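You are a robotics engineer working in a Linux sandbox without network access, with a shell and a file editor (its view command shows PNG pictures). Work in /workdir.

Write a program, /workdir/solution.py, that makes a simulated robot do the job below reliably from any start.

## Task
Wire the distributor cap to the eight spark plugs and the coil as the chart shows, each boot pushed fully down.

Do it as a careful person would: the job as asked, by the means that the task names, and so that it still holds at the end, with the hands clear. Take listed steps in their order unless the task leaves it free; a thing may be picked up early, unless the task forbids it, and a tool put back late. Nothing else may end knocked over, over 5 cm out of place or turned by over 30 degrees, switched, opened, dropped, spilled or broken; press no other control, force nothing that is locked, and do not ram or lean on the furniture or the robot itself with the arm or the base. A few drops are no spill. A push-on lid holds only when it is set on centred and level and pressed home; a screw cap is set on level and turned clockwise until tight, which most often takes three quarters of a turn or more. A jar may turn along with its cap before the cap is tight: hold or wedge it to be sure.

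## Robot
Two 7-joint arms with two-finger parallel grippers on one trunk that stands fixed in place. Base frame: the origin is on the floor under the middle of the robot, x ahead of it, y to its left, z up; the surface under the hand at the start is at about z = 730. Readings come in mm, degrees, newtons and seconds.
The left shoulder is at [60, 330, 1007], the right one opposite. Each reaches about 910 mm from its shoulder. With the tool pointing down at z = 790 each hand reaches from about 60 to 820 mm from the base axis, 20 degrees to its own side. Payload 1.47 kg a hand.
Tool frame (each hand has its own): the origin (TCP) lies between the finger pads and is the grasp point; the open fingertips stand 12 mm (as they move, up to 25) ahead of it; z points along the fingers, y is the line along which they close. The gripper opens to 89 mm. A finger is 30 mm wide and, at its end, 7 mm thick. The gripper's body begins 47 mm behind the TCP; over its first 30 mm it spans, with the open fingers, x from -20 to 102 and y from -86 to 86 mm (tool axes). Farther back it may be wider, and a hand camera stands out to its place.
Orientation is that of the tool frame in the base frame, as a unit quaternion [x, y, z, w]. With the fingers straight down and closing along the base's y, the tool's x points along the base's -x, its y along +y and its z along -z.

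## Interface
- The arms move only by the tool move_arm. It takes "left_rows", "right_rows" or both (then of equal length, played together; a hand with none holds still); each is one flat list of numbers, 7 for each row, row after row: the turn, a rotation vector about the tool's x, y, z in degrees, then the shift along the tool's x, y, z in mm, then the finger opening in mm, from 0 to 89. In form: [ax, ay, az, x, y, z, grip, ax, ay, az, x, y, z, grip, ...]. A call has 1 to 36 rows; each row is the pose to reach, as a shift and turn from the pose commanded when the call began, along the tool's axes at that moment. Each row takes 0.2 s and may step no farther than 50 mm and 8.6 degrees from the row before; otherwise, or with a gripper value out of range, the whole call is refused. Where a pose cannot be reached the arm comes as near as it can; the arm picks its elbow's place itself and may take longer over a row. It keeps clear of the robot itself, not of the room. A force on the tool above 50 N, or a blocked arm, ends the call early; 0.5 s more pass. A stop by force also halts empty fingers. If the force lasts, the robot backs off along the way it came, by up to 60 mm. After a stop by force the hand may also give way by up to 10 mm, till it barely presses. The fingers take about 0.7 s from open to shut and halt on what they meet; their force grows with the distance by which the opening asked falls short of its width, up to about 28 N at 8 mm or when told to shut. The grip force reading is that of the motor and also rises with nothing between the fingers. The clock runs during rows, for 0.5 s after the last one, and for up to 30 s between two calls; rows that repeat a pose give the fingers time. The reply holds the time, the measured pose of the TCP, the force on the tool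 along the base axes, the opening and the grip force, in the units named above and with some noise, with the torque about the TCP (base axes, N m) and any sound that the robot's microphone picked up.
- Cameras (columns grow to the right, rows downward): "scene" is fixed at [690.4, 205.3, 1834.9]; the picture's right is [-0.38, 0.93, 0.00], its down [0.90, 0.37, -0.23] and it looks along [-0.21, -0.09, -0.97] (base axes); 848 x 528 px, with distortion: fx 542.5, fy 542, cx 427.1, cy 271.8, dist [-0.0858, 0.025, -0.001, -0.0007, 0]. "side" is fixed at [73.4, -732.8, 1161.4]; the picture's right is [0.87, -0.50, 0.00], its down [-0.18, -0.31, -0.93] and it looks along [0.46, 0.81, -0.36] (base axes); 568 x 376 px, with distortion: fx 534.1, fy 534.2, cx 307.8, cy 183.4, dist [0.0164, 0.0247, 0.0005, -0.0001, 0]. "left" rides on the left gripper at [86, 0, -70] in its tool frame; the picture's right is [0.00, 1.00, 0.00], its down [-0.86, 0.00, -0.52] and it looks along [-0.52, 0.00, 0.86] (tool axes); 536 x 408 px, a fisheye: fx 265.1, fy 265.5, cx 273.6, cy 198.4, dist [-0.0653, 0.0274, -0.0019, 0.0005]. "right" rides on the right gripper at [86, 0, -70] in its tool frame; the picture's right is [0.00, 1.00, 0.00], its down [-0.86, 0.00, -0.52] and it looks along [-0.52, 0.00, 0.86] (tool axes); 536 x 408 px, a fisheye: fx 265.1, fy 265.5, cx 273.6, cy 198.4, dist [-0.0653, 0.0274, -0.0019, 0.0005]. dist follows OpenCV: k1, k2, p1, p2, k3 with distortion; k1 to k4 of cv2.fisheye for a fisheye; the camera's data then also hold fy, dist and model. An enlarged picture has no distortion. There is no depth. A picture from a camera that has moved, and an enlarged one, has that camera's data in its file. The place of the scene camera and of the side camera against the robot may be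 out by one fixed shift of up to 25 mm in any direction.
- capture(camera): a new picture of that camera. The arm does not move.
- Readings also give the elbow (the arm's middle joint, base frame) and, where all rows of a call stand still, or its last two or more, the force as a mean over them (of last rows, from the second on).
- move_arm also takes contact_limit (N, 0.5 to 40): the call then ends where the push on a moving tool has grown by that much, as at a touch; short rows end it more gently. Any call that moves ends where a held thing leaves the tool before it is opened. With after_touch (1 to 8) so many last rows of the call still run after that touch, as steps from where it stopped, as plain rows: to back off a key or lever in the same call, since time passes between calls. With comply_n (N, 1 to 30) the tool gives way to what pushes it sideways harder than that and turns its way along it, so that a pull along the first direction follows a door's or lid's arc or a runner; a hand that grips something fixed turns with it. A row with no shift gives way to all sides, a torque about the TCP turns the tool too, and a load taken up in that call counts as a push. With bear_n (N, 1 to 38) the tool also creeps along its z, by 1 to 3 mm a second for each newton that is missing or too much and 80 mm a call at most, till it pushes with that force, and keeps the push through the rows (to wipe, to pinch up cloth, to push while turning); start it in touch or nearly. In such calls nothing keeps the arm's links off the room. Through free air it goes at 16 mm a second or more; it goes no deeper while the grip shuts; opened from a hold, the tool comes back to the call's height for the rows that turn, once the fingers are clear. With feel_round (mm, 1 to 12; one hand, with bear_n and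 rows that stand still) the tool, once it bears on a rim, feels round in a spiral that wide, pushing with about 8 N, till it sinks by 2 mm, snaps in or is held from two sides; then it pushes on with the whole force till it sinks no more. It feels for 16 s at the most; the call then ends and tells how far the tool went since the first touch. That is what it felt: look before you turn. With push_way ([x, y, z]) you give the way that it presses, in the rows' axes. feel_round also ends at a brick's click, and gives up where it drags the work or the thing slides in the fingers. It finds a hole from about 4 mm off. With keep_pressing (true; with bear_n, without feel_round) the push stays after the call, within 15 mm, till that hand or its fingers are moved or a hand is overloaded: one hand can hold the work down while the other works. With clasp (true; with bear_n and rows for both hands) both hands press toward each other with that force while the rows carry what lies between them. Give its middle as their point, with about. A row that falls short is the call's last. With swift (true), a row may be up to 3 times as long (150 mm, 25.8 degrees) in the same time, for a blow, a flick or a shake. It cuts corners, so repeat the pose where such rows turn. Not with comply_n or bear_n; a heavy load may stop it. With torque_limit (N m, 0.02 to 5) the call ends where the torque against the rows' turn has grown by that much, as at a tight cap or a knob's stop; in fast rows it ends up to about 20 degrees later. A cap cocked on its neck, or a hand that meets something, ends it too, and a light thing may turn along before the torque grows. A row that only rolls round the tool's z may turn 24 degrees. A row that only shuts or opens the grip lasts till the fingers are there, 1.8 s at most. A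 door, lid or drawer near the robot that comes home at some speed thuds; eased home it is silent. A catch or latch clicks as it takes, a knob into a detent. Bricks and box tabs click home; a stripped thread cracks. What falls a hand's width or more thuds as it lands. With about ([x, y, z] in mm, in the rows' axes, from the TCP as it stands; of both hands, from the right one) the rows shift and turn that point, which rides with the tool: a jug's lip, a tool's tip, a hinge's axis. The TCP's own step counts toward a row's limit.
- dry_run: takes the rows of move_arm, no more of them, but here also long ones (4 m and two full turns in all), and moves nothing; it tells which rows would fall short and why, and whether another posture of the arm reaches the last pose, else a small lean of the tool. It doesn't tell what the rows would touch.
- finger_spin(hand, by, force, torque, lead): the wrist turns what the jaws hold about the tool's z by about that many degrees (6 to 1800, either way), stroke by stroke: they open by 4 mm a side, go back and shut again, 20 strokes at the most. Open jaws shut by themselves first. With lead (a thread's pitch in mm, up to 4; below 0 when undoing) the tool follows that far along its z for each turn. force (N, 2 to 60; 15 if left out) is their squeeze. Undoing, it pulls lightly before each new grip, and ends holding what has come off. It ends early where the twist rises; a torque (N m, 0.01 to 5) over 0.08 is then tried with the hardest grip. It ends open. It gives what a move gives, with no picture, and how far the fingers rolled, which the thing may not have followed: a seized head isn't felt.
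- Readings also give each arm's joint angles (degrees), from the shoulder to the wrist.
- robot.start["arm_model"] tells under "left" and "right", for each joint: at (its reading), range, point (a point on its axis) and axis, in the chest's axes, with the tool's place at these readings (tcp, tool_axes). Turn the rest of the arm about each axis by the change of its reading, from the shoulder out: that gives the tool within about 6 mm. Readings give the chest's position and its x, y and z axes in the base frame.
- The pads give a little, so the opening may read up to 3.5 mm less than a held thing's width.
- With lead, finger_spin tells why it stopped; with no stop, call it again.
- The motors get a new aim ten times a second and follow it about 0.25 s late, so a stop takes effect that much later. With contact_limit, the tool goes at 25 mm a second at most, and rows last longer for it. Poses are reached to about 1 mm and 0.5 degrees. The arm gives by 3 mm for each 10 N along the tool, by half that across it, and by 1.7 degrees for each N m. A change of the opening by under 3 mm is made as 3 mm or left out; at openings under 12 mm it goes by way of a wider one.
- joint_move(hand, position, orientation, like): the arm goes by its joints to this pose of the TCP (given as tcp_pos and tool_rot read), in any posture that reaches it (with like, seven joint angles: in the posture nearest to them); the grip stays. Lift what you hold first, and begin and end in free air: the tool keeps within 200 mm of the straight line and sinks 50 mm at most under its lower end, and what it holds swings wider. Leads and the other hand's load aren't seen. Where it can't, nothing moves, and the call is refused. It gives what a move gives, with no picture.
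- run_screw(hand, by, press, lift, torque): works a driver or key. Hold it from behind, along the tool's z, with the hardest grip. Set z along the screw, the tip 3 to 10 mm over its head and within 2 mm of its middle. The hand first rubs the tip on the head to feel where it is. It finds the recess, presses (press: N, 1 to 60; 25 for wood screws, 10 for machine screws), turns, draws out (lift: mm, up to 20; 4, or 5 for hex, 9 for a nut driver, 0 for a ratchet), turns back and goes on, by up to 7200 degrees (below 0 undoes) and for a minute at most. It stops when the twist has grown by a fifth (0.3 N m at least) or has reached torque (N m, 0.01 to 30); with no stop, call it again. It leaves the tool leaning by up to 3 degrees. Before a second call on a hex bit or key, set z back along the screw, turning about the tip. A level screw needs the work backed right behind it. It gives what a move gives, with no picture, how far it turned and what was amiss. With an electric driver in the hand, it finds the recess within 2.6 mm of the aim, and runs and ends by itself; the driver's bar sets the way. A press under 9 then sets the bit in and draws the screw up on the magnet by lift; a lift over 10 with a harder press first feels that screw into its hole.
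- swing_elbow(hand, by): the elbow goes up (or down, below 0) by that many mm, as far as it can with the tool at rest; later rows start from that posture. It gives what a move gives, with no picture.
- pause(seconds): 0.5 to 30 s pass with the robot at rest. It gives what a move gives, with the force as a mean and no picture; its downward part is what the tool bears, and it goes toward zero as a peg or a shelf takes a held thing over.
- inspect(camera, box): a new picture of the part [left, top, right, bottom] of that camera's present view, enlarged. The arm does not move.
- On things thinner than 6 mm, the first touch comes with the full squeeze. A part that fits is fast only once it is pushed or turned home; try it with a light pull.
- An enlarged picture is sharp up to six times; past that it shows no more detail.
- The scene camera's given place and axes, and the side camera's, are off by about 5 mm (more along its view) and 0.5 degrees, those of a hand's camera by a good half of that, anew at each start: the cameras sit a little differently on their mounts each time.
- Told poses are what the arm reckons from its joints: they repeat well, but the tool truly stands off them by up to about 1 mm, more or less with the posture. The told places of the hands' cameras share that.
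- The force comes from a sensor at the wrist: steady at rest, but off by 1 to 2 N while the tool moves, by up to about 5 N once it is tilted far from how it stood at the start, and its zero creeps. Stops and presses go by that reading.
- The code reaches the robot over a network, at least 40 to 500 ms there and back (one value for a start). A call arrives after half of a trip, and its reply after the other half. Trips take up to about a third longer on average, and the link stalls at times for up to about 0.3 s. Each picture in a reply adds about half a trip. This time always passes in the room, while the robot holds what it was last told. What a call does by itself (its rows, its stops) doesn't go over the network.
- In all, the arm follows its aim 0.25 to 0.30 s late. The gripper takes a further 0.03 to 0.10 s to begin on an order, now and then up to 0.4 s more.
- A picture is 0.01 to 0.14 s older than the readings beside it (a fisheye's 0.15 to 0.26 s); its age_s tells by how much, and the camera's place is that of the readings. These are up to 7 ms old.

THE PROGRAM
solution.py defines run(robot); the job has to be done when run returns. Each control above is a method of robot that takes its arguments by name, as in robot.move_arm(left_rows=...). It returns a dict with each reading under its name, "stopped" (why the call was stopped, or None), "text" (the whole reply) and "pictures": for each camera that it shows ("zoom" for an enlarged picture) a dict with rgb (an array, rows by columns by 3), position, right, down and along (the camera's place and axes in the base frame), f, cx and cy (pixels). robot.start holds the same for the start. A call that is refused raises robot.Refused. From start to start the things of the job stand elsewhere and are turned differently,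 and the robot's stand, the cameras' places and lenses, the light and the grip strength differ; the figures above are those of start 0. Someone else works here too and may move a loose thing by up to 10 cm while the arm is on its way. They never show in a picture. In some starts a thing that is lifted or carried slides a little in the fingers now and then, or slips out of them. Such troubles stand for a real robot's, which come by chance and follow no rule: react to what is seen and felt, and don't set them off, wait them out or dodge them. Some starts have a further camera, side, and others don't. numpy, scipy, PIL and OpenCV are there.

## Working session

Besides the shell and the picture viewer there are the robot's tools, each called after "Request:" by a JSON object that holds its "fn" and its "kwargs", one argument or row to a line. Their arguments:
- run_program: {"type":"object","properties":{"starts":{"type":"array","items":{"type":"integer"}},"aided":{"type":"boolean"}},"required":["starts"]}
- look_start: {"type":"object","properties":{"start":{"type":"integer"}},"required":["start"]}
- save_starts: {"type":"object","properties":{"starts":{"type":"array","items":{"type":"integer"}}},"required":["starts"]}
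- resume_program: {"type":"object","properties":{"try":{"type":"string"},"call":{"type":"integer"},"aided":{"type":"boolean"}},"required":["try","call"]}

Start 0 reads:
time: 0.0
left_tcp_pos: [423.5, 185.6, 1045.4]
left_tool_rot: [0.0, 1.0, 0.002, -0.001]
left_wrist_force: [0.0, 0.0, 0.0]
left_ft_torque: [0.0, 0.0, 0.0]
left_gripper_width: 88.8
left_grasp_force: 0.0
left_joint angles: [72.5, -24.2, -42.1, 120.8, -16.4, 78.3, -143.5]
left_elbow: [68.0, 421.0, 1289.8]
right_tcp_pos: [363.4, -145.4, 1092.9]
right_tool_rot: [0.0, 1.0, 0.0, -0.001]
right_wrist_force: [0.0, 0.0, 0.0]
right_ft_torque: [0.0, 0.0, 0.0]
right_gripper_width: 88.8
right_grasp_force: 0.2
right_joint angles: [60.9, -26.0, -22.6, 119.0, -9.7, 85.4, -138.8]
right_elbow: [36.0, -414.0, 1292.0]
chest position: [-0.1, 0.0, 1007.0]
chest axes: [[1.0, -0.0002, 0.0], [0.0002, 1.0, 0.0], [0.0, 0.0, 1.0]]
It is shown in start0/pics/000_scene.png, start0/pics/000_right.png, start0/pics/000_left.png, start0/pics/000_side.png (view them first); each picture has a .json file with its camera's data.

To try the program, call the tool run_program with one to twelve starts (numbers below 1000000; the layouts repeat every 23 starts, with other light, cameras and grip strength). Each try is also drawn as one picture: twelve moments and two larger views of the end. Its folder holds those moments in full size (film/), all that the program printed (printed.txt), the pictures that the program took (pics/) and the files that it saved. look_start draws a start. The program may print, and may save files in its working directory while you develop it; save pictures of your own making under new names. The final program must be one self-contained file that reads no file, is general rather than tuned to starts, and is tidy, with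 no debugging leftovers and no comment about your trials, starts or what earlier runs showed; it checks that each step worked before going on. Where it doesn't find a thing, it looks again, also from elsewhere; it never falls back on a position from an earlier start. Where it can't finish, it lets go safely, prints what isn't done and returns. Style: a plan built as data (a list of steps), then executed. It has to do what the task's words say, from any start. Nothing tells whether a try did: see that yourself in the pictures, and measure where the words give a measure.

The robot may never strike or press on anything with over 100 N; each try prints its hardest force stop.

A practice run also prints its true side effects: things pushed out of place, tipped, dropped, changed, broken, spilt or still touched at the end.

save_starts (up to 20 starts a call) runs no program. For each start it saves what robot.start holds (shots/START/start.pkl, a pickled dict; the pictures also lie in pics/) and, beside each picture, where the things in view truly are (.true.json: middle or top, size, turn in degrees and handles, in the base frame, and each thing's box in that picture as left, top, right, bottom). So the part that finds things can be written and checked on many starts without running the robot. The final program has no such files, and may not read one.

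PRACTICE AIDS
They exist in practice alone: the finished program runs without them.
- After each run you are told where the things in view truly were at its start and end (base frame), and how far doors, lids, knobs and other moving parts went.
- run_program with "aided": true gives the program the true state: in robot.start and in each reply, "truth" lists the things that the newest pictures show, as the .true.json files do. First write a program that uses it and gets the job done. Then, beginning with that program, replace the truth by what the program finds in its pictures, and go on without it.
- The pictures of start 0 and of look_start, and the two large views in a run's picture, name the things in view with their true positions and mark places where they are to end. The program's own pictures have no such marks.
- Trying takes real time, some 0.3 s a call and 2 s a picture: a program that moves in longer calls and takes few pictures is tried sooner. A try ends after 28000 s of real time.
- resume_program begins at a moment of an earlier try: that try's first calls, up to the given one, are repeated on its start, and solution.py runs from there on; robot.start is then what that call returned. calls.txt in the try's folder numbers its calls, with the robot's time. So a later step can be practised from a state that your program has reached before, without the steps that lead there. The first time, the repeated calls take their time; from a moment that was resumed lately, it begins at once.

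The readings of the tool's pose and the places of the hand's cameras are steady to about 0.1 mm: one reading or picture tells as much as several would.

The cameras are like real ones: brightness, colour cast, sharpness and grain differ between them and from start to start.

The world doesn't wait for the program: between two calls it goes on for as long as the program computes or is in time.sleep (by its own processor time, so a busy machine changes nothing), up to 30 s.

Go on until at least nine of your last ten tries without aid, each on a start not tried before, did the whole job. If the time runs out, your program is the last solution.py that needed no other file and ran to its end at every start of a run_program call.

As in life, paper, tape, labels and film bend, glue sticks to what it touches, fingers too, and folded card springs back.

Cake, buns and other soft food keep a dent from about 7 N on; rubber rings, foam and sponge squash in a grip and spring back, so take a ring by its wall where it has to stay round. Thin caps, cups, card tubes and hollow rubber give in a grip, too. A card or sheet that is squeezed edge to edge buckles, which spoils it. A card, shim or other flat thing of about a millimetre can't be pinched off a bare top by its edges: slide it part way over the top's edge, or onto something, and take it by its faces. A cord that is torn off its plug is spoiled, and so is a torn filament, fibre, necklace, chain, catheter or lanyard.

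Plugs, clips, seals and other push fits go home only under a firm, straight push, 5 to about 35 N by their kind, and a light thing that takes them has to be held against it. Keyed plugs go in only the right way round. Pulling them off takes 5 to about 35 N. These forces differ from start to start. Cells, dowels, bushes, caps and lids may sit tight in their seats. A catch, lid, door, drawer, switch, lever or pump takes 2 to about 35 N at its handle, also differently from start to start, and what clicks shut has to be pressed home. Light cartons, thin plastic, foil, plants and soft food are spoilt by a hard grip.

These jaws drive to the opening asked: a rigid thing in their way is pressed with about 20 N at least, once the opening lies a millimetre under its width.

```bash
cd /workdir; ls -laR . | head -50; cat start0/pics/*.json; nproc; free -g; python3 -V; pip list 2>/dev/null | head -60
```

```text
.:
total 16
drwxr-xr-x  4 agent agent 4096 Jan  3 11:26 .
drwxr-xr-x 22 root  root  4096 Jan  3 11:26 ..
drwxr-xr-x  2 agent agent 4096 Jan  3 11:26 pics
drwxr-xr-x  3 agent agent 4096 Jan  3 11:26 start0

./pics:
total 8
drwxr-xr-x 2 agent agent 4096 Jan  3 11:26 .
drwxr-xr-x 4 agent agent 4096 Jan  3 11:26 ..

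./start0:
total 12
drwxr-xr-x 3 agent agent 4096 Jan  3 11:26 .
drwxr-xr-x 4 agent agent 4096 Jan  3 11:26 ..
drwxr-xr-x 2 agent agent 4096 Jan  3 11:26 pics

./start0/pics:
total 1488
drwxr-xr-x 2 agent agent   4096 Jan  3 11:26 .
drwxr-xr-x 3 agent agent   4096 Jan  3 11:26 ..
-rw-r--r-- 1 agent agent    271 Jan  1  1970 000_left.json
-rw-r--r-- 1 agent agent 318487 Jan  1  1970 000_left.png
-rw-r--r-- 1 agent agent    272 Jan  1  1970 000_right.json
-rw-r--r-- 1 agent agent 299041 Jan  1  1970 000_right.png
-rw-r--r-- 1 agent agent    271 Jan  1  1970 000_scene.json
-rw-r--r-- 1 agent agent 564275 Jan  1  1970 000_scene.png
-rw-r--r-- 1 agent agent    274 Jan  1  1970 000_side.json
-rw-r--r-- 1 agent agent 308040 Jan  1  1970 000_side.png
{"position": [337.8, 184.7, 1115.1], "right": [-0.0006, 1.0, 0.0016], "down": [0.8569, -0.0003, 0.5155], "along": [0.5156, 0.0017, -0.8569], "f": 265.1, "cx": 273.6, "cy": 198.4, "fy": 265.5, "dist": [-0.0653, 0.0274, -0.0019, 0.0005], "model": "fisheye", "age_s": 0.242}{"position": [277.0, -146.3, 1162.8], "right": [0.0005, 1.0, -0.0025], "down": [0.8571, 0.0008, 0.5151], "along": [0.5151, -0.0025, -0.8571], "f": 265.1, "cx": 273.6, "cy": 198.4, "fy": 265.5, "dist": [-0.0653, 0.0274, -0.0019, 0.0005], "model": "fisheye", "age_s": 0.237}{"position": [690.4, 205.3, 1834.9], "right": [-0.3797, 0.9251, 0.0], "down": [0.9014, 0.37, -0.225], "along": [-0.2081, -0.0854, -0.9744], "f": 542.5, "cx": 427.1, "cy": 271.8, "fy": 542.0, "dist": [-0.0858, 0.025, -0.001, -0.0007, 0], "model": "radial", "age_s": 0.028}{"position": [73.4, -732.8, 1161.4], "right": [0.8673, -0.4977, 0.0], "down": [-0.1793, -0.3124, -0.9329], "along": [0.4643, 0.8091, -0.3602], "f": 534.1, "cx": 307.8, "cy": 183.4, "fy": 534.2, "dist": [0.0164, 0.0247, 0.0005, -0.0001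, 0], "model": "radial", "age_s": 0.049}2
               total        used        free      shared  buff/cache   available
Mem:               3           0           3           0           0           3
Swap:              0           0           0
Python 3.13.15
```

View /workdir/start0/pics/000_scene.png

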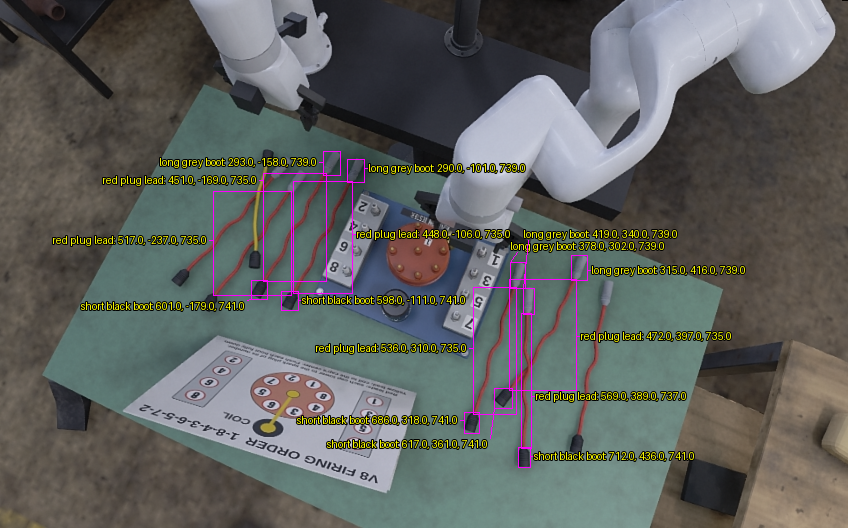

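View /workdir/start0/pics/000_right.png

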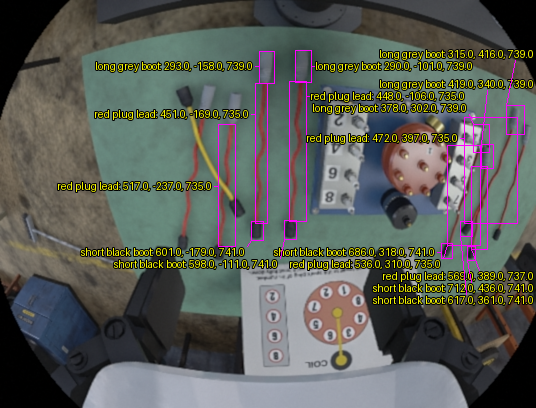

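View /workdir/start0/pics/000_left.png

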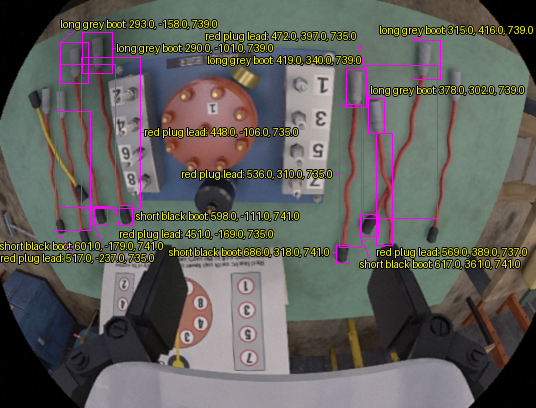

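View /workdir/start0/pics/000_side.png

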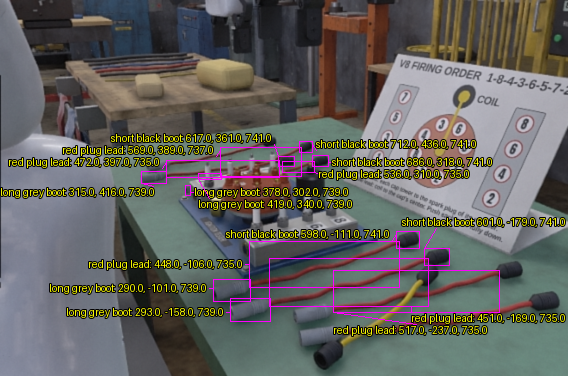

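Request:
{"fn": "save_starts", "kwargs": {
  "starts": [0,1,2,3,4,5,6,7,8,9,10,11]
}}

```text
shots/0: start.pkl, pics/000_scene.true.json, pics/000_right.true.json, pics/000_left.true.json, pics/000_side.true.json
shots/1: start.pkl, pics/000_scene.true.json, pics/000_right.true.json, pics/000_left.true.json, pics/000_side.true.json
shots/2: start.pkl, pics/000_scene.true.json, pics/000_right.true.json, pics/000_left.true.json, pics/000_side.true.json
shots/3: start.pkl, pics/000_scene.true.json, pics/000_right.true.json, pics/000_left.true.json, pics/000_side.true.json
shots/4: start.pkl, pics/000_scene.true.json, pics/000_right.true.json, pics/000_left.true.json, pics/000_side.true.json
shots/5: start.pkl, pics/000_scene.true.json, pics/000_right.true.json, pics/000_left.true.json, pics/000_side.true.json
shots/6: start.pkl, pics/000_scene.true.json, pics/000_right.true.json, pics/000_left.true.json, pics/000_side.true.json
shots/7: start.pkl, pics/000_scene.true.json, pics/000_right.true.json, pics/000_left.true.json, pics/000_side.true.json
shots/8: start.pkl, pics/000_scene.true.json, pics/000_right.true.json, pics/000_left.true.json, pics/000_side.true.json
shots/9: start.pkl, pics/000_scene.true.json, pics/000_right.true.json, pics/000_left.true.json, pics/000_side.true.json
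shots/10: start.pkl, pics/000_scene.true.json, pics/000_right.true.json, pics/000_left.true.json, pics/000_side.true.json
shots/11: start.pkl, pics/000_scene.true.json, pics/000_right.true.json, pics/000_left.true.json, pics/000_side.true.json
```

```bash
cd /workdir; ls -R shots/0; python3 -c "
import pickle,json
s=pickle.load(open('shots/0/start.pkl','rb'))
for k,v in s.items():
    if k=='pictures':
        for c,p in v.items(): print(c,{a:(b.shape if a=='rgb' else b) for a,b in p.items()})
    else: print(k,':',v)
"; cat shots/0/pics/000_scene.true.json
```

```text
shots/0:
pics
start.pkl

shots/0/pics:
000_left.json
000_left.png
000_left.true.json
000_right.json
000_right.png
000_right.true.json
000_scene.json
000_scene.png
000_scene.true.json
000_side.json
000_side.png
000_side.true.json
stopped : None
text : time: 0.0
left_tcp_pos: [423.5, 185.6, 1045.4]
left_tool_rot: [0.0, 1.0, 0.002, -0.001]
left_wrist_force: [0.0, 0.0, 0.0]
left_ft_torque: [0.0, 0.0, 0.0]
left_gripper_width: 88.8
left_grasp_force: 0.0
left_joint angles: [72.5, -24.2, -42.1, 120.8, -16.4, 78.3, -143.5]
left_elbow: [68.0, 421.0, 1289.8]
right_tcp_pos: [363.4, -145.4, 1092.9]
right_tool_rot: [0.0, 1.0, 0.0, -0.001]
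right_wrist_force: [0.0, 0.0, 0.0]
right_ft_torque: [0.0, 0.0, 0.0]
right_gripper_width: 88.8
right_grasp_force: 0.2
right_joint angles: [60.9, -26.0, -22.6, 119.0, -9.7, 85.4, -138.8]
right_elbow: [36.0, -414.0, 1292.0]
chest position: [-0.1, 0.0, 1007.0]
chest axes: [[1.0, -0.0002, 0.0], [0.0002, 1.0, 0.0], [0.0, 0.0, 1.0]]
time : 0.0
left_tcp_pos : [423.5, 185.6, 1045.4]
left_tool_rot : [0.0, 1.0, 0.002, -0.001]
left_wrist_force : [0.0, 0.0, 0.0]
left_ft_torque : [0.0, 0.0, 0.0]
left_gripper_width : 88.8
left_grasp_force : 0.0
left_joint angles : [72.5, -24.2, -42.1, 120.8, -16.4, 78.3, -143.5]
left_elbow : [68.0, 421.0, 1289.8]
right_tcp_pos : [363.4, -145.4, 1092.9]
right_tool_rot : [0.0, 1.0, 0.0, -0.001]
right_wrist_force : [0.0, 0.0, 0.0]
right_ft_torque : [0.0, 0.0, 0.0]
right_gripper_width : 88.8
right_grasp_force : 0.2
right_joint angles : [60.9, -26.0, -22.6, 119.0, -9.7, 85.4, -138.8]
right_elbow : [36.0, -414.0, 1292.0]
chest position : [-0.1, 0.0, 1007.0]
chest axes : [[1.0, -0.0002, 0.0], [0.0002, 1.0, 0.0], [0.0, 0.0, 1.0]]
scene {'position': array([ 690.4,  205.3, 1834.9]), 'right': array([-0.3797,  0.9251,  0.    ]), 'down': array([ 0.9014,  0.37  , -0.225 ]), 'along': array([-0.2081, -0.0854, -0.9744]), 'f': 542.5, 'cx': 427.1, 'cy': 271.8, 'fy': 542.0, 'dist': array([-0.0858,  0.025 , -0.001 , -0.0007,  0.    ]), 'model': 'radial', 'age_s': 0.028, 'rgb': (528, 848, 3)}
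right {'position': array([ 277. , -146.3, 1162.8]), 'right': array([ 5.0e-04,  1.0e+00, -2.5e-03]), 'down': array([8.571e-01, 8.000e-04, 5.151e-01]), 'along': array([ 0.5151, -0.0025, -0.8571]), 'f': 265.1, 'cx': 273.6, 'cy': 198.4, 'fy': 265.5, 'dist': array([-0.0653,  0.0274, -0.0019,  0.0005]), 'model': 'fisheye', 'age_s': 0.237, 'rgb': (408, 536, 3)}
left {'position': array([ 337.8,  184.7, 1115.1]), 'right': array([-6.0e-04,  1.0e+00,  1.6e-03]), 'down': array([ 8.569e-01, -3.000e-04,  5.155e-01]), 'along': array([ 0.5156,  0.0017, -0.8569]), 'f': 265.1, 'cx': 273.6, 'cy': 198.4, 'fy': 265.5, 'dist': array([-0.0653,  0.0274, -0.0019,  0.0005]), 'model': 'fisheye', 'age_s': 0.242, 'rgb': (408, 536, 3)}
side {'position': array([  73.4, -732.8, 1161.4]), 'right': array([ 0.8673, -0.4977,  0.    ]), 'down': array([-0.1793, -0.3124, -0.9329]), 'along': array([ 0.4643,  0.8091, -0.3602]), 'f': 534.1, 'cx': 307.8, 'cy': 183.4, 'fy': 534.2, 'dist': array([ 0.0164,  0.0247,  0.0005, -0.0001,  0.    ]), 'model': 'radial', 'age_s': 0.049, 'rgb': (376, 568, 3)}
arm_model : {'left': {'at': [72.54, -24.18, -42.11, 120.81, -16.4, 78.26, -143.47], 'range': [[-175.0, 175.0], [-116.0, 118.0], [-175.0, 175.0], [-3.0, 181.0], [-175.0, 175.0], [-95.0, 178.0], [-175.0, 175.0]], 'point': [[60.0, 330.0, 0.0], [60.0, 330.0, 0.0], [24.0, 444.5, 267.3], [68.2, 421.2, 283.2], [363.0, 230.3, 285.4], [363.0, 230.3, 285.4], [423.9, 185.3, 188.2]], 'axis': [[0.0, 0.0, -1.0], [0.9539, 0.3001, 0.0], [0.1229, -0.3908, -0.9122], [0.5241, 0.8061, -0.2747], [-0.7867, 0.5818, 0.2063], [0.5949, 0.8038, 0.0016], [0.0014, -0.003, 1.0]], 'slides': [False, False, False, False, False, False, False], 'tcp': [423.7, 185.8, 38.4], 'tool_axes': [[-1.0, -0.0005, 0.0014], [-0.0005, 1.0, 0.003], [-0.0014, 0.003, -1.0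]]}, 'right': {'at': [60.91, -26.03, -22.63, 118.99, -9.72, 85.44, -138.82], 'range': [[-175.0, 175.0], [-116.0, 118.0], [-175.0, 175.0], [-3.0, 181.0], [-175.0, 175.0], [-95.0, 178.0], [-175.0, 175.0]], 'point': [[60.0, -330.0, 0.0], [60.0, -330.0, 0.0], [-2.5, -442.4, 263.3], [36.3, -414.1, 284.5], [306.6, -195.2, 332.8], [306.6, -195.2, 332.8], [363.7, -145.3, 235.7]], 'axis': [[0.0, 0.0, 1.0], [-0.8738, 0.4862, 0.0], [-0.2134, -0.3835, 0.8986], [-0.6384, 0.751, 0.1689], [0.7503, 0.6561, -0.0812], [-0.6582, 0.7528, 0.0005], [-0.0016, -0.0007, -1.0]], 'slides': [False, False, False, False, False, False, False], 'tcp': [363.4, -145.4, 85.9], 'tool_axes': [[-1.0, 0.0003, 0.0016], [0.0003, 1.0, -0.0007], [-0.0016, -0.0007, -1.0]]}}
{"time_s": 0.0, "things": [{"name": "red plug lead", "centre": [536.0, 310.0, 735.0], "corners": [[402.0, 303.0, 739.0], [670.0, 317.0, 741.0], [670.0, 317.0, 741.0], [402.0, 303.0, 739.0]], "top_z": 741.0, "box": [473, 287, 516, 414]}, {"name": "long grey boot", "centre": [378.0, 302.0, 739.0], "size": [19.0, 19.0, 52.0], "yaw": -87.0, "tilt": 90, "foot_top_z": [730.0, 749.0], "box": [510, 262, 525, 288]}, {"name": "short black boot", "centre": [686.0, 318.0, 741.0], "size": [23.0, 23.0, 36.0], "yaw": -87.0, "tilt": 90, "foot_top_z": [730.0, 753.0], "box": [464, 412, 479, 433]}, {"name": "red plug lead", "centre": [448.0, -106.0, 735.0], "corners": [[313.0, -102.0, 739.0], [582.0, -110.0, 741.0], [582.0, -110.0, 741.0], [313.0, -102.0, 739.0]], "top_z": 741.0, "box": [293, 181, 352, 293]}, {"name": "long grey boot", "centre": [290.0, -101.0, 739.0], "size": [19.0, 19.0, 52.0], "yaw": -92.0, "tilt": 90, "foot_top_z": [730.0, 749.0], "box": [347, 159, 364, 182]}, {"name": "short black boot", "centre": [598.0, -111.0, 741.0], "size": [23.0, 23.0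, 36.0], "yaw": -92.0, "tilt": 90, "foot_top_z": [730.0, 753.0], "box": [281, 291, 298, 310]}, {"name": "red plug lead", "centre": [569.0, 389.0, 737.0], "corners": [[442.0, 346.0, 739.0], [697.0, 430.0, 741.0], [697.0, 430.0, 741.0], [442.0, 346.0, 739.0]], "top_z": 741.0, "box": [521, 313, 531, 448]}, {"name": "long grey boot", "centre": [419.0, 340.0, 739.0], "size": [19.0, 19.0, 52.0], "yaw": -75.0, "tilt": 90, "foot_top_z": [726.0, 753.0], "box": [523, 288, 534, 314]}, {"name": "short black boot", "centre": [712.0, 436.0, 741.0], "size": [23.0, 23.0, 36.0], "yaw": -69.0, "tilt": 91, "foot_top_z": [726.0, 757.0], "box": [518, 447, 530, 467]}, {"name": "red plug lead", "centre": [451.0, -169.0, 735.0], "corners": [[585.0, -178.0, 741.0], [585.0, -178.0, 741.0], [317.0, -159.0, 739.0], [317.0, -159.0, 739.0]], "top_z": 741.0, "box": [263, 173, 326, 281]}, {"name": "long grey boot", "centre": [293.0, -158.0, 739.0], "size": [19.0, 19.0, 52.0], "yaw": -94.0, "tilt": 90, "foot_top_z": [730.0, 749.0], "box": [323, 151, 340, 175]}, {"name": "short black boot", "centre": [601.0, -179.0, 741.0], "size": [23.0, 23.0, 36.0], "yaw": -94.0, "tilt": 90, "foot_top_z": [730.0, 753.0], "box": [251, 280, 267, 299]}, {"name": "red plug lead", "centre": [472.0, 397.0, 735.0], "corners": [[602.0, 366.0, 741.0], [602.0, 366.0, 741.0], [338.0, 415.0, 739.0], [338.0, 415.0, 739.0]], "top_z": 741.0, "box": [509, 279, 576, 390]}, {"name": "long grey boot", "centre": [315.0, 416.0, 739.0], "size": [19.0, 19.0, 52.0], "yaw": -92.0, "tilt": 90, "foot_top_z": [730.0, 749.0], "box": [571, 255, 587, 280]}, {"name": "short black boot", "centre": [617.0, 361.0, 741.0], "size": [23.0, 23.0, 36.0], "yaw": -109.0, "tilt": 90, "foot_top_z": [730.0, 753.0], "box": [494, 388, 512, 408]}, {"name": "red plug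 lead", "centre": [517.0, -237.0, 735.0], "corners": [[649.0, -261.0, 741.0], [649.0, -261.0, 741.0], [384.0, -214.0, 739.0], [384.0, -214.0, 739.0]], "top_z": 741.0, "box": [213, 191, 291, 295]}]}
```

```bash
cd /workdir; mkdir -p v; python3 -c "
import cv2,numpy as np
for g in range(2):
  ims=[cv2.imread(f'shots/{i}/pics/000_scene.png') for i in range(g*6,g*6+6)]
  print([i.shape for i in ims])
  ims=[cv2.resize(i,(848,528)) for i in ims]
  cv2.imwrite(f'v/m{g}.png',np.vstack([np.hstack(ims[i:i+2]) for i in (0,2,4)]))
"
```

```text
[(528, 848, 3), (528, 848, 3), (528, 848, 3), (528, 848, 3), (528, 848, 3), (528, 848, 3)]
[(528, 848, 3), (528, 848, 3), (528, 848, 3), (528, 848, 3), (528, 848, 3), (528, 848, 3)]
```

View /workdir/v/m0.png

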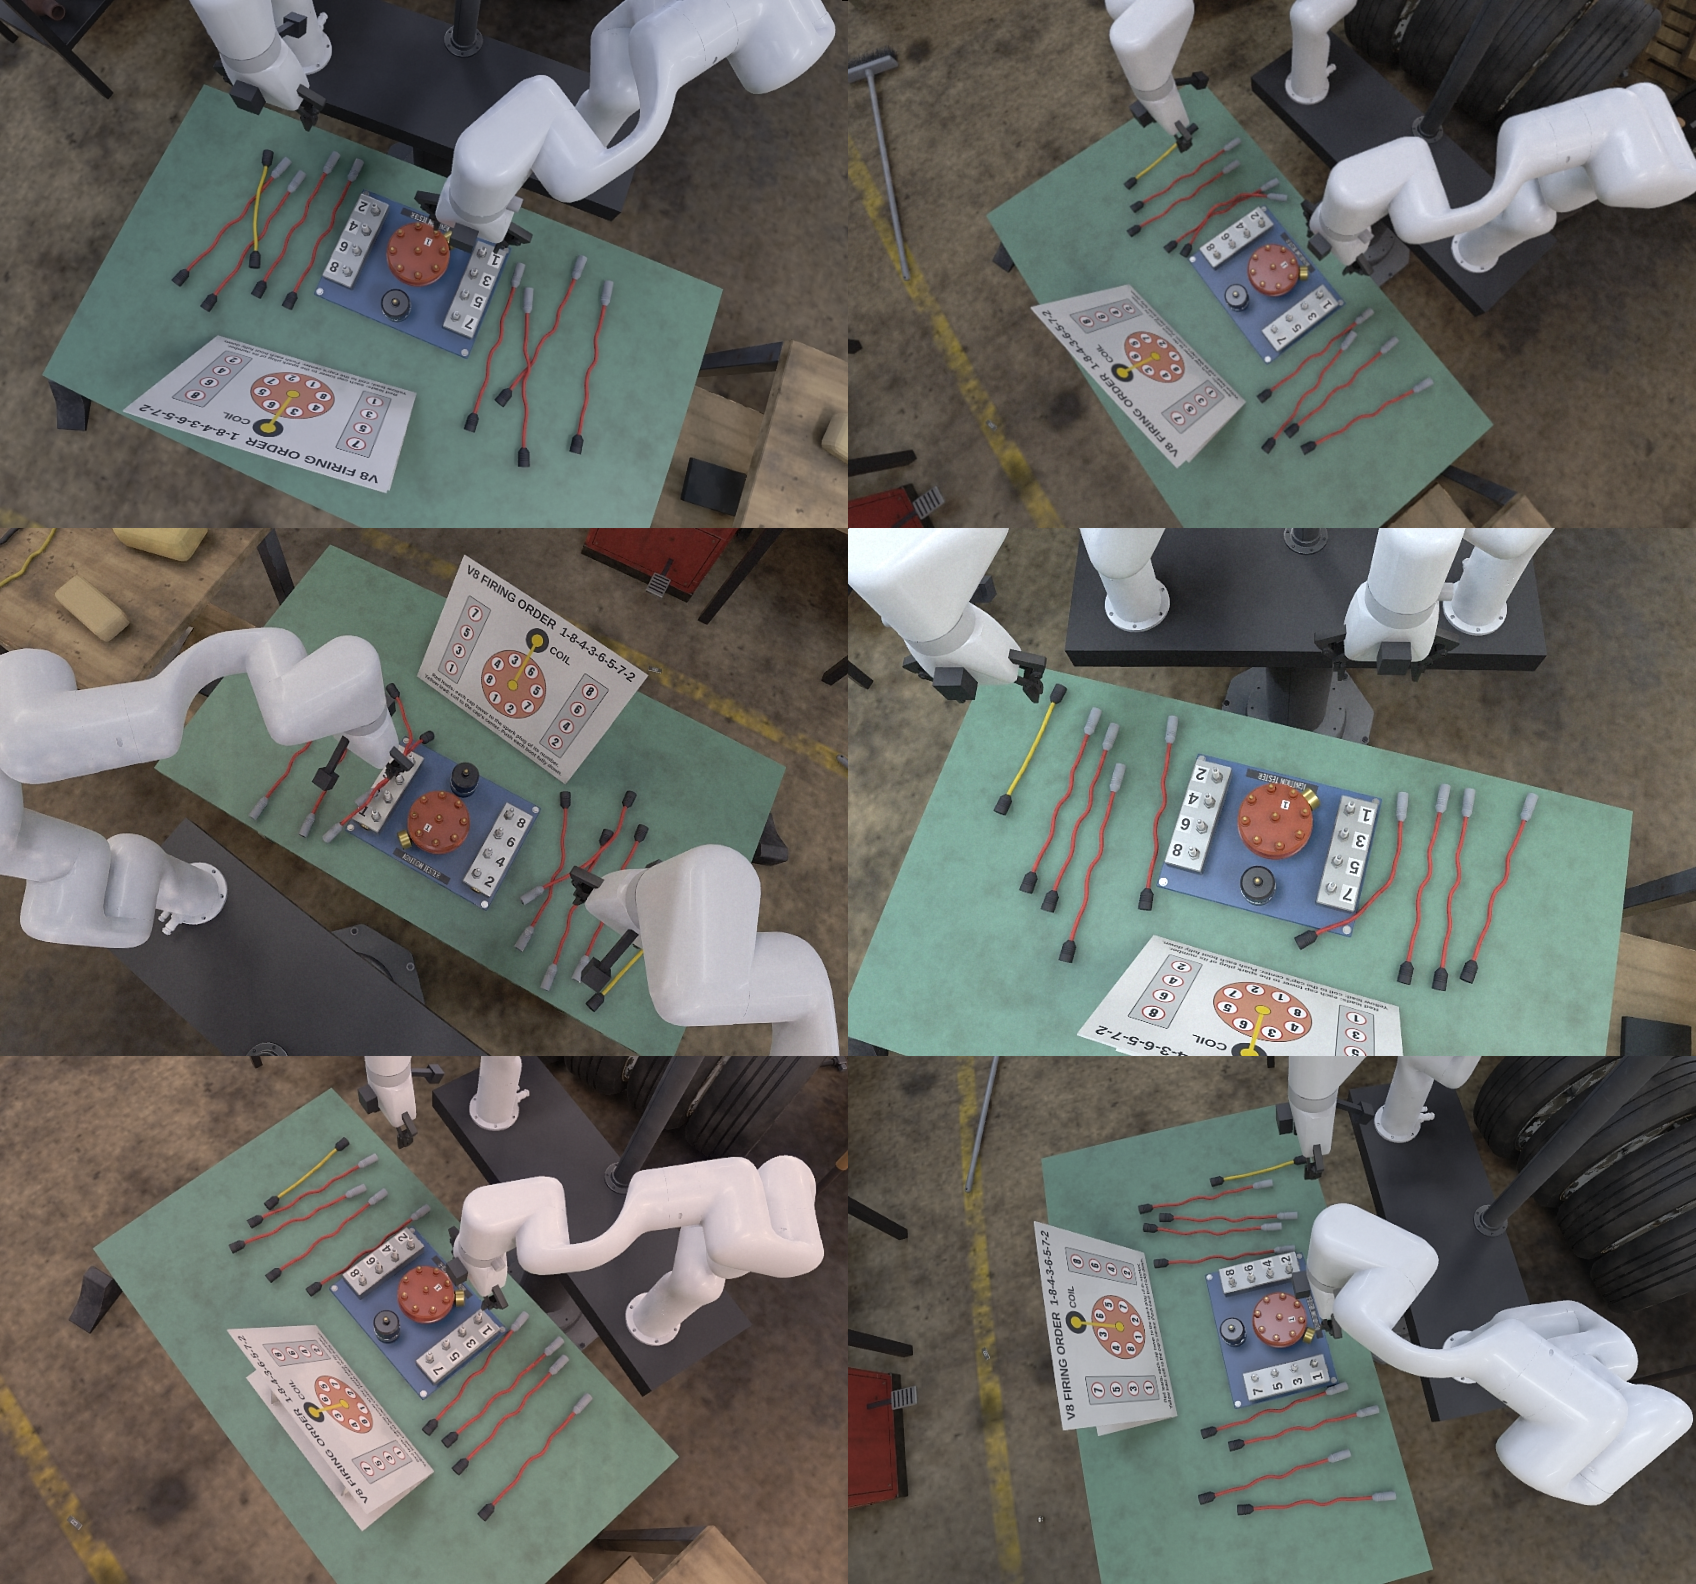

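View /workdir/v/m1.png

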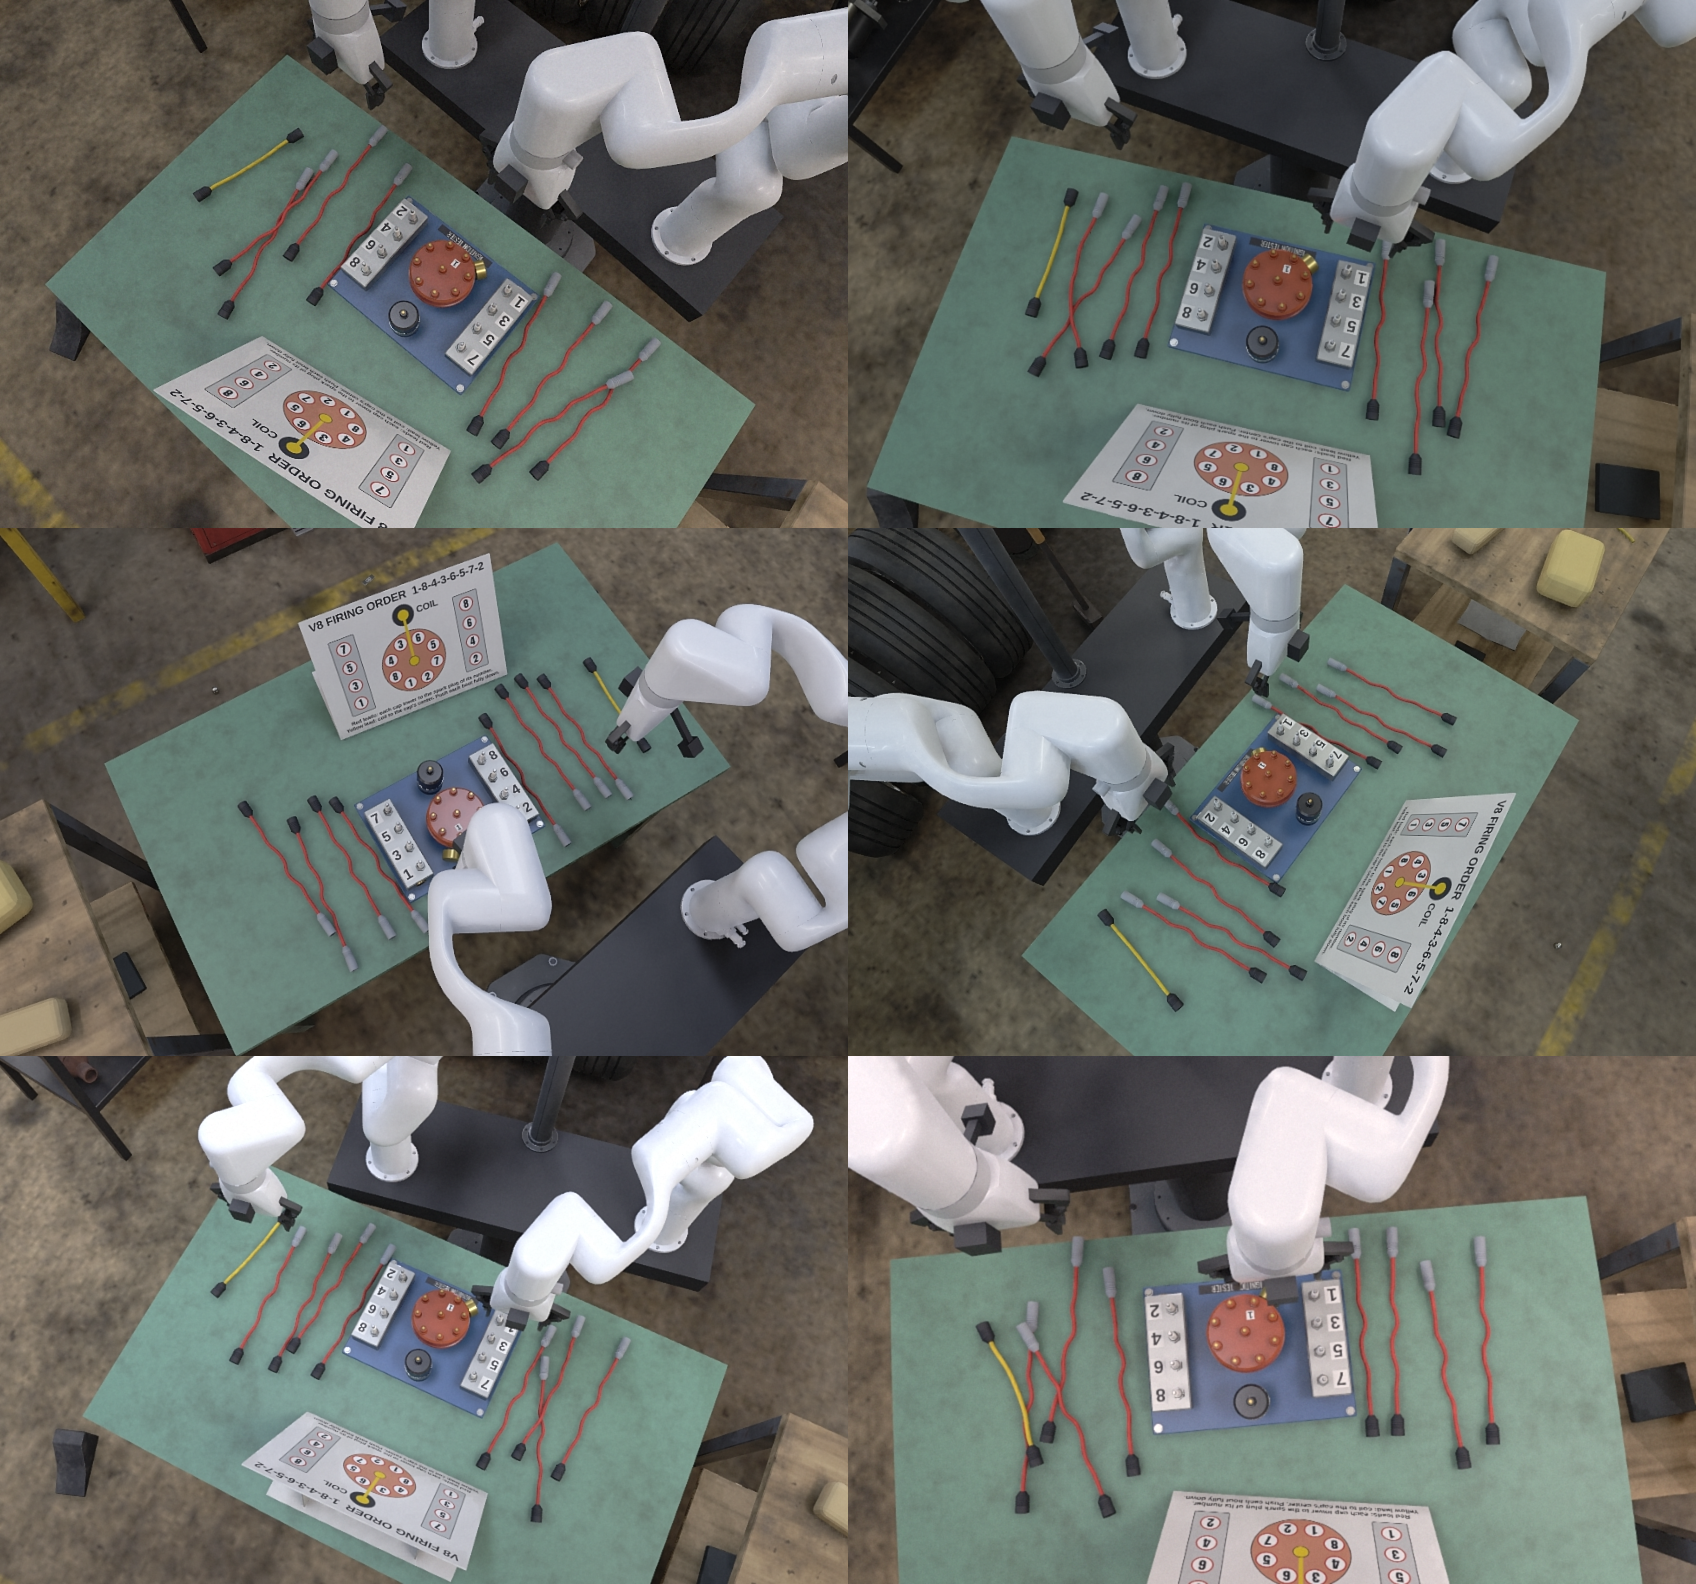

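Request:
{"fn": "save_starts", "kwargs": {
  "starts": [12,13,14,15,16,17,18,19,20,21,22]
}}

```text
shots/12: start.pkl, pics/000_scene.true.json, pics/000_right.true.json, pics/000_left.true.json, pics/000_side.true.json
shots/13: start.pkl, pics/000_scene.true.json, pics/000_right.true.json, pics/000_left.true.json, pics/000_side.true.json
shots/14: start.pkl, pics/000_scene.true.json, pics/000_right.true.json, pics/000_left.true.json, pics/000_side.true.json
shots/15: start.pkl, pics/000_scene.true.json, pics/000_right.true.json, pics/000_left.true.json, pics/000_side.true.json
shots/16: start.pkl, pics/000_scene.true.json, pics/000_right.true.json, pics/000_left.true.json, pics/000_side.true.json
shots/17: start.pkl, pics/000_scene.true.json, pics/000_right.true.json, pics/000_left.true.json, pics/000_side.true.json
shots/18: start.pkl, pics/000_scene.true.json, pics/000_right.true.json, pics/000_left.true.json, pics/000_side.true.json
shots/19: start.pkl, pics/000_scene.true.json, pics/000_right.true.json, pics/000_left.true.json, pics/000_side.true.json
shots/20: start.pkl, pics/000_scene.true.json, pics/000_right.true.json, pics/000_left.true.json, pics/000_side.true.json
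shots/21: start.pkl, pics/000_scene.true.json, pics/000_right.true.json, pics/000_left.true.json, pics/000_side.true.json
shots/22: start.pkl, pics/000_scene.true.json, pics/000_right.true.json, pics/000_left.true.json, pics/000_side.true.json
```

```bash
cd /workdir; python3 -c "
import json,glob,pickle,collections
names=collections.Counter()
for i in range(23):
    s=pickle.load(open(f'shots/{i}/start.pkl','rb'))
    print(i, s['left_tcp_pos'], s['right_tcp_pos'], s['chest position'], list(s['pictures']), s['arm_model']['left']['point'][0], s['left_joint angles'], s['right_joint angles'])
    for f in glob.glob(f'shots/{i}/pics/*.true.json'):
        for t in json.load(open(f))['things']: names[t['name']]+=1
print(names)
"
python3 -c "
import cv2,numpy as np
ims=[cv2.imread(f'shots/{i}/pics/000_scene.png') for i in range(12,23)]
ims=[cv2.resize(i,(636,396),interpolation=cv2.INTER_AREA) for i in ims]; ims.append(ims[0]*0)
cv2.imwrite(f'v/m2.png',np.vstack([np.hstack(ims[i:i+3]) for i in (0,3,6,9)]))
"
```

```text
0 [423.5, 185.6, 1045.4] [363.4, -145.4, 1092.9] [-0.1, 0.0, 1007.0] ['scene', 'right', 'left', 'side'] [60.0, 330.0, 0.0] [72.5, -24.2, -42.1, 120.8, -16.4, 78.3, -143.5] [60.9, -26.0, -22.6, 119.0, -9.7, 85.4, -138.8]
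1 [443.2, 133.5, 1051.8] [508.6, -286.9, 1017.5] [0.2, 0.1, 1007.1] ['scene', 'right', 'left', 'side'] [60.0, 330.0, 0.0] [38.3, -9.6, -10.2, 113.2, -1.8, 76.3, -151.4] [94.1, -30.6, -73.5, 112.8, -30.1, 78.5, -150.4]
2 [440.9, 142.1, 1015.4] [423.4, -291.9, 1105.8] [-0.0, -0.0, 1007.0] ['scene', 'right', 'left', 'side'] [60.0, 330.0, 0.0] [54.7, -11.4, -26.1, 119.9, -5.4, 70.4, -149.3] [81.3, -42.4, -48.9, 113.2, -31.0, 96.7, -143.1]
3 [384.9, 72.6, 1088.3] [420.8, -412.9, 1093.2] [-0.0, 0.0, 1007.0] ['scene', 'right', 'left', 'side'] [60.0, 330.0, 0.0] [36.6, -12.3, 1.6, 110.1, 0.3, 82.3, -141.9] [-69.2, -30.7, 41.7, 116.0, 19.9, 88.0, 147.5]
4 [443.3, 133.5, 1036.4] [409.1, -215.3, 1068.8] [-0.0, 0.1, 1006.9] ['scene', 'right', 'left', 'side'] [60.0, 330.0, 0.0] [47.3, -10.0, -18.5, 115.6, -3.3, 73.8, -150.1] [89.0, -40.9, -49.9, 119.6, -30.0, 89.8, -132.7]
5 [413.2, 207.6, 1041.2] [385.5, -66.3, 1073.6] [-0.0, 0.1, 1007.1] ['scene', 'right', 'left', 'side'] [60.0, 330.0, 0.0] [92.5, -42.8, -53.4, 122.9, -33.0, 86.6, -130.0] [39.3, -11.6, -0.3, 111.8, 0.0, 79.9, -141.0]
6 [378.1, 102.7, 1073.2] [409.8, -216.8, 1063.0] [-0.0, 0.0, 1006.9] ['scene', 'right', 'left', 'side'] [60.0, 330.0, 0.0] [51.1, -17.6, -13.1, 116.9, -4.0, 80.3, -140.7] [88.8, -41.3, -50.2, 120.5, -30.3, 88.9, -132.5]
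7 [410.4, 214.1, 1028.2] [421.0, -192.3, 1080.8] [-0.0, 0.2, 1007.1] ['scene', 'right', 'left', 'side'] [60.0, 330.0, 0.0] [57.3, -25.9, -32.4, 127.6, -14.0, 75.1, -148.7] [93.1, -36.2, -52.3, 114.7, -27.8, 89.5, -132.8]
8 [386.1, 68.0, 1097.2] [413.4, -309.3, 1090.9] [-0.1, -0.0, 1006.8] ['scene', 'right', 'left', 'side'] [60.0, 330.0, 0.0] [36.5, -11.5, 2.0, 107.7, 0.4, 83.7, -141.6] [78.8, -46.5, -48.1, 117.4, -32.9, 96.5, -142.9]
9 [452.9, 95.8, 1049.7] [403.1, -226.1, 1037.9] [-0.0, -0.1, 1007.2] ['scene', 'right', 'left', 'side'] [60.0, 330.0, 0.0] [24.4, -4.3, 6.1, 108.1, 0.5, 76.3, -149.6] [64.4, -31.2, -37.7, 127.5, -18.8, 78.8, -145.3]
10 [461.2, 38.4, 1014.7] [407.1, -457.9, 1031.4] [-0.1, -0.1, 1007.0] ['scene', 'right', 'left', 'side'] [60.0, 330.0, 0.0] [23.9, 3.6, 12.4, 104.9, -0.8, 71.5, -143.4] [-71.9, -30.0, 41.7, 126.4, 20.0, 77.8, 141.2]
11 [442.5, 136.8, 1060.8] [359.1, -155.8, 1108.1] [0.0, -0.1, 1007.0] ['scene', 'right', 'left', 'side'] [60.0, 330.0, 0.0] [71.2, -13.2, -39.6, 112.0, -8.5, 78.5, -145.8] [59.1, -27.3, -21.4, 117.6, -9.7, 88.1, -139.7]
12 [438.4, 149.3, 1038.9] [461.2, -180.1, 1062.2] [0.1, -0.0, 1007.0] ['scene', 'right', 'left', 'side'] [60.0, 330.0, 0.0] [48.7, -12.4, -20.9, 117.3, -4.5, 74.4, -150.5] [96.5, -26.6, -61.8, 111.0, -23.4, 83.0, -139.4]
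13 [433.5, 160.2, 1018.6] [533.3, -293.3, 1006.5] [-0.1, -0.2, 1007.1] ['scene', 'right', 'left', 'side'] [60.0, 330.0, 0.0] [39.2, -13.4, -13.5, 122.1, -3.1, 71.0, -152.9] [105.4, -41.8, -78.9, 107.9, -41.2, 83.8, -144.5]
14 [445.1, 126.1, 1035.9] [376.7, -268.9, 1070.8] [0.0, -0.1, 1007.0] ['scene', 'right', 'left', 'side'] [60.0, 330.0, 0.0] [53.9, -9.3, -24.2, 114.8, -3.8, 73.7, -148.8] [62.2, -40.6, -35.5, 127.0, -22.2, 88.0, -145.5]
15 [444.0, 130.5, 1056.6] [387.0, -252.9, 1104.2] [-0.1, 0.0, 1006.8] ['scene', 'right', 'left', 'side'] [60.0, 330.0, 0.0] [47.5, -9.7, -18.3, 112.1, -3.1, 77.1, -150.0] [85.5, -47.3, -44.1, 117.8, -31.1, 98.5, -132.9]
16 [440.6, 143.2, 1006.7] [398.9, -234.4, 1096.2] [0.1, 0.2, 1007.0] ['scene', 'right', 'left', 'side'] [60.0, 330.0, 0.0] [47.1, -10.7, -19.4, 121.2, -3.8, 69.0, -150.6] [88.0, -44.1, -46.7, 116.9, -30.5, 95.7, -132.7]
17 [456.5, 183.6, 1022.9] [373.3, -117.9, 1070.2] [-0.1, 0.0, 1007.0] ['scene', 'right', 'left', 'side'] [60.0, 330.0, 0.0] [70.2, -15.7, -44.7, 119.0, -11.5, 72.6, -150.1] [55.2, -20.6, -17.4, 119.5, -6.1, 80.3, -140.1]
18 [357.5, 160.8, 1088.1] [448.7, -201.6, 1078.7] [-0.1, 0.0, 1007.0] ['scene', 'right', 'left', 'side'] [60.0, 330.0, 0.0] [64.5, -30.1, -25.8, 121.8, -12.6, 85.7, -137.2] [92.8, -31.4, -56.9, 111.5, -25.9, 87.2, -138.6]
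19 [420.5, 192.3, 1031.8] [424.9, -184.6, 1082.0] [0.0, -0.1, 1007.2] ['scene', 'right', 'left', 'side'] [60.0, 330.0, 0.0] [72.1, -25.9, -42.6, 123.9, -17.6, 76.3, -143.2] [94.3, -34.7, -53.3, 113.6, -27.2, 89.0, -133.0]
20 [373.1, 118.9, 1088.7] [480.7, -281.6, 1027.9] [-0.2, -0.1, 1006.9] ['scene', 'right', 'left', 'side'] [60.0, 330.0, 0.0] [43.4, -19.6, -7.7, 116.5, -2.6, 82.9, -143.4] [90.2, -36.9, -65.4, 116.1, -33.5, 82.7, -145.2]
21 [380.4, 93.8, 1061.9] [401.3, -230.7, 1072.5] [-0.0, 0.0, 1006.9] ['scene', 'right', 'left', 'side'] [60.0, 330.0, 0.0] [48.6, -16.1, -10.5, 117.7, -2.9, 78.2, -140.9] [64.4, -31.7, -36.2, 122.2, -18.1, 84.5, -145.7]
22 [445.6, 123.5, 1024.6] [420.9, -192.5, 1063.3] [-0.0, 0.2, 1006.9] ['scene', 'right', 'left', 'side'] [60.0, 330.0, 0.0] [39.5, -8.0, -10.6, 116.1, -1.5, 71.8, -150.6] [92.5, -36.9, -52.9, 117.8, -28.7, 86.9, -132.5]
Counter({'red plug lead': 552, 'long grey boot': 460, 'short black boot': 460})
```

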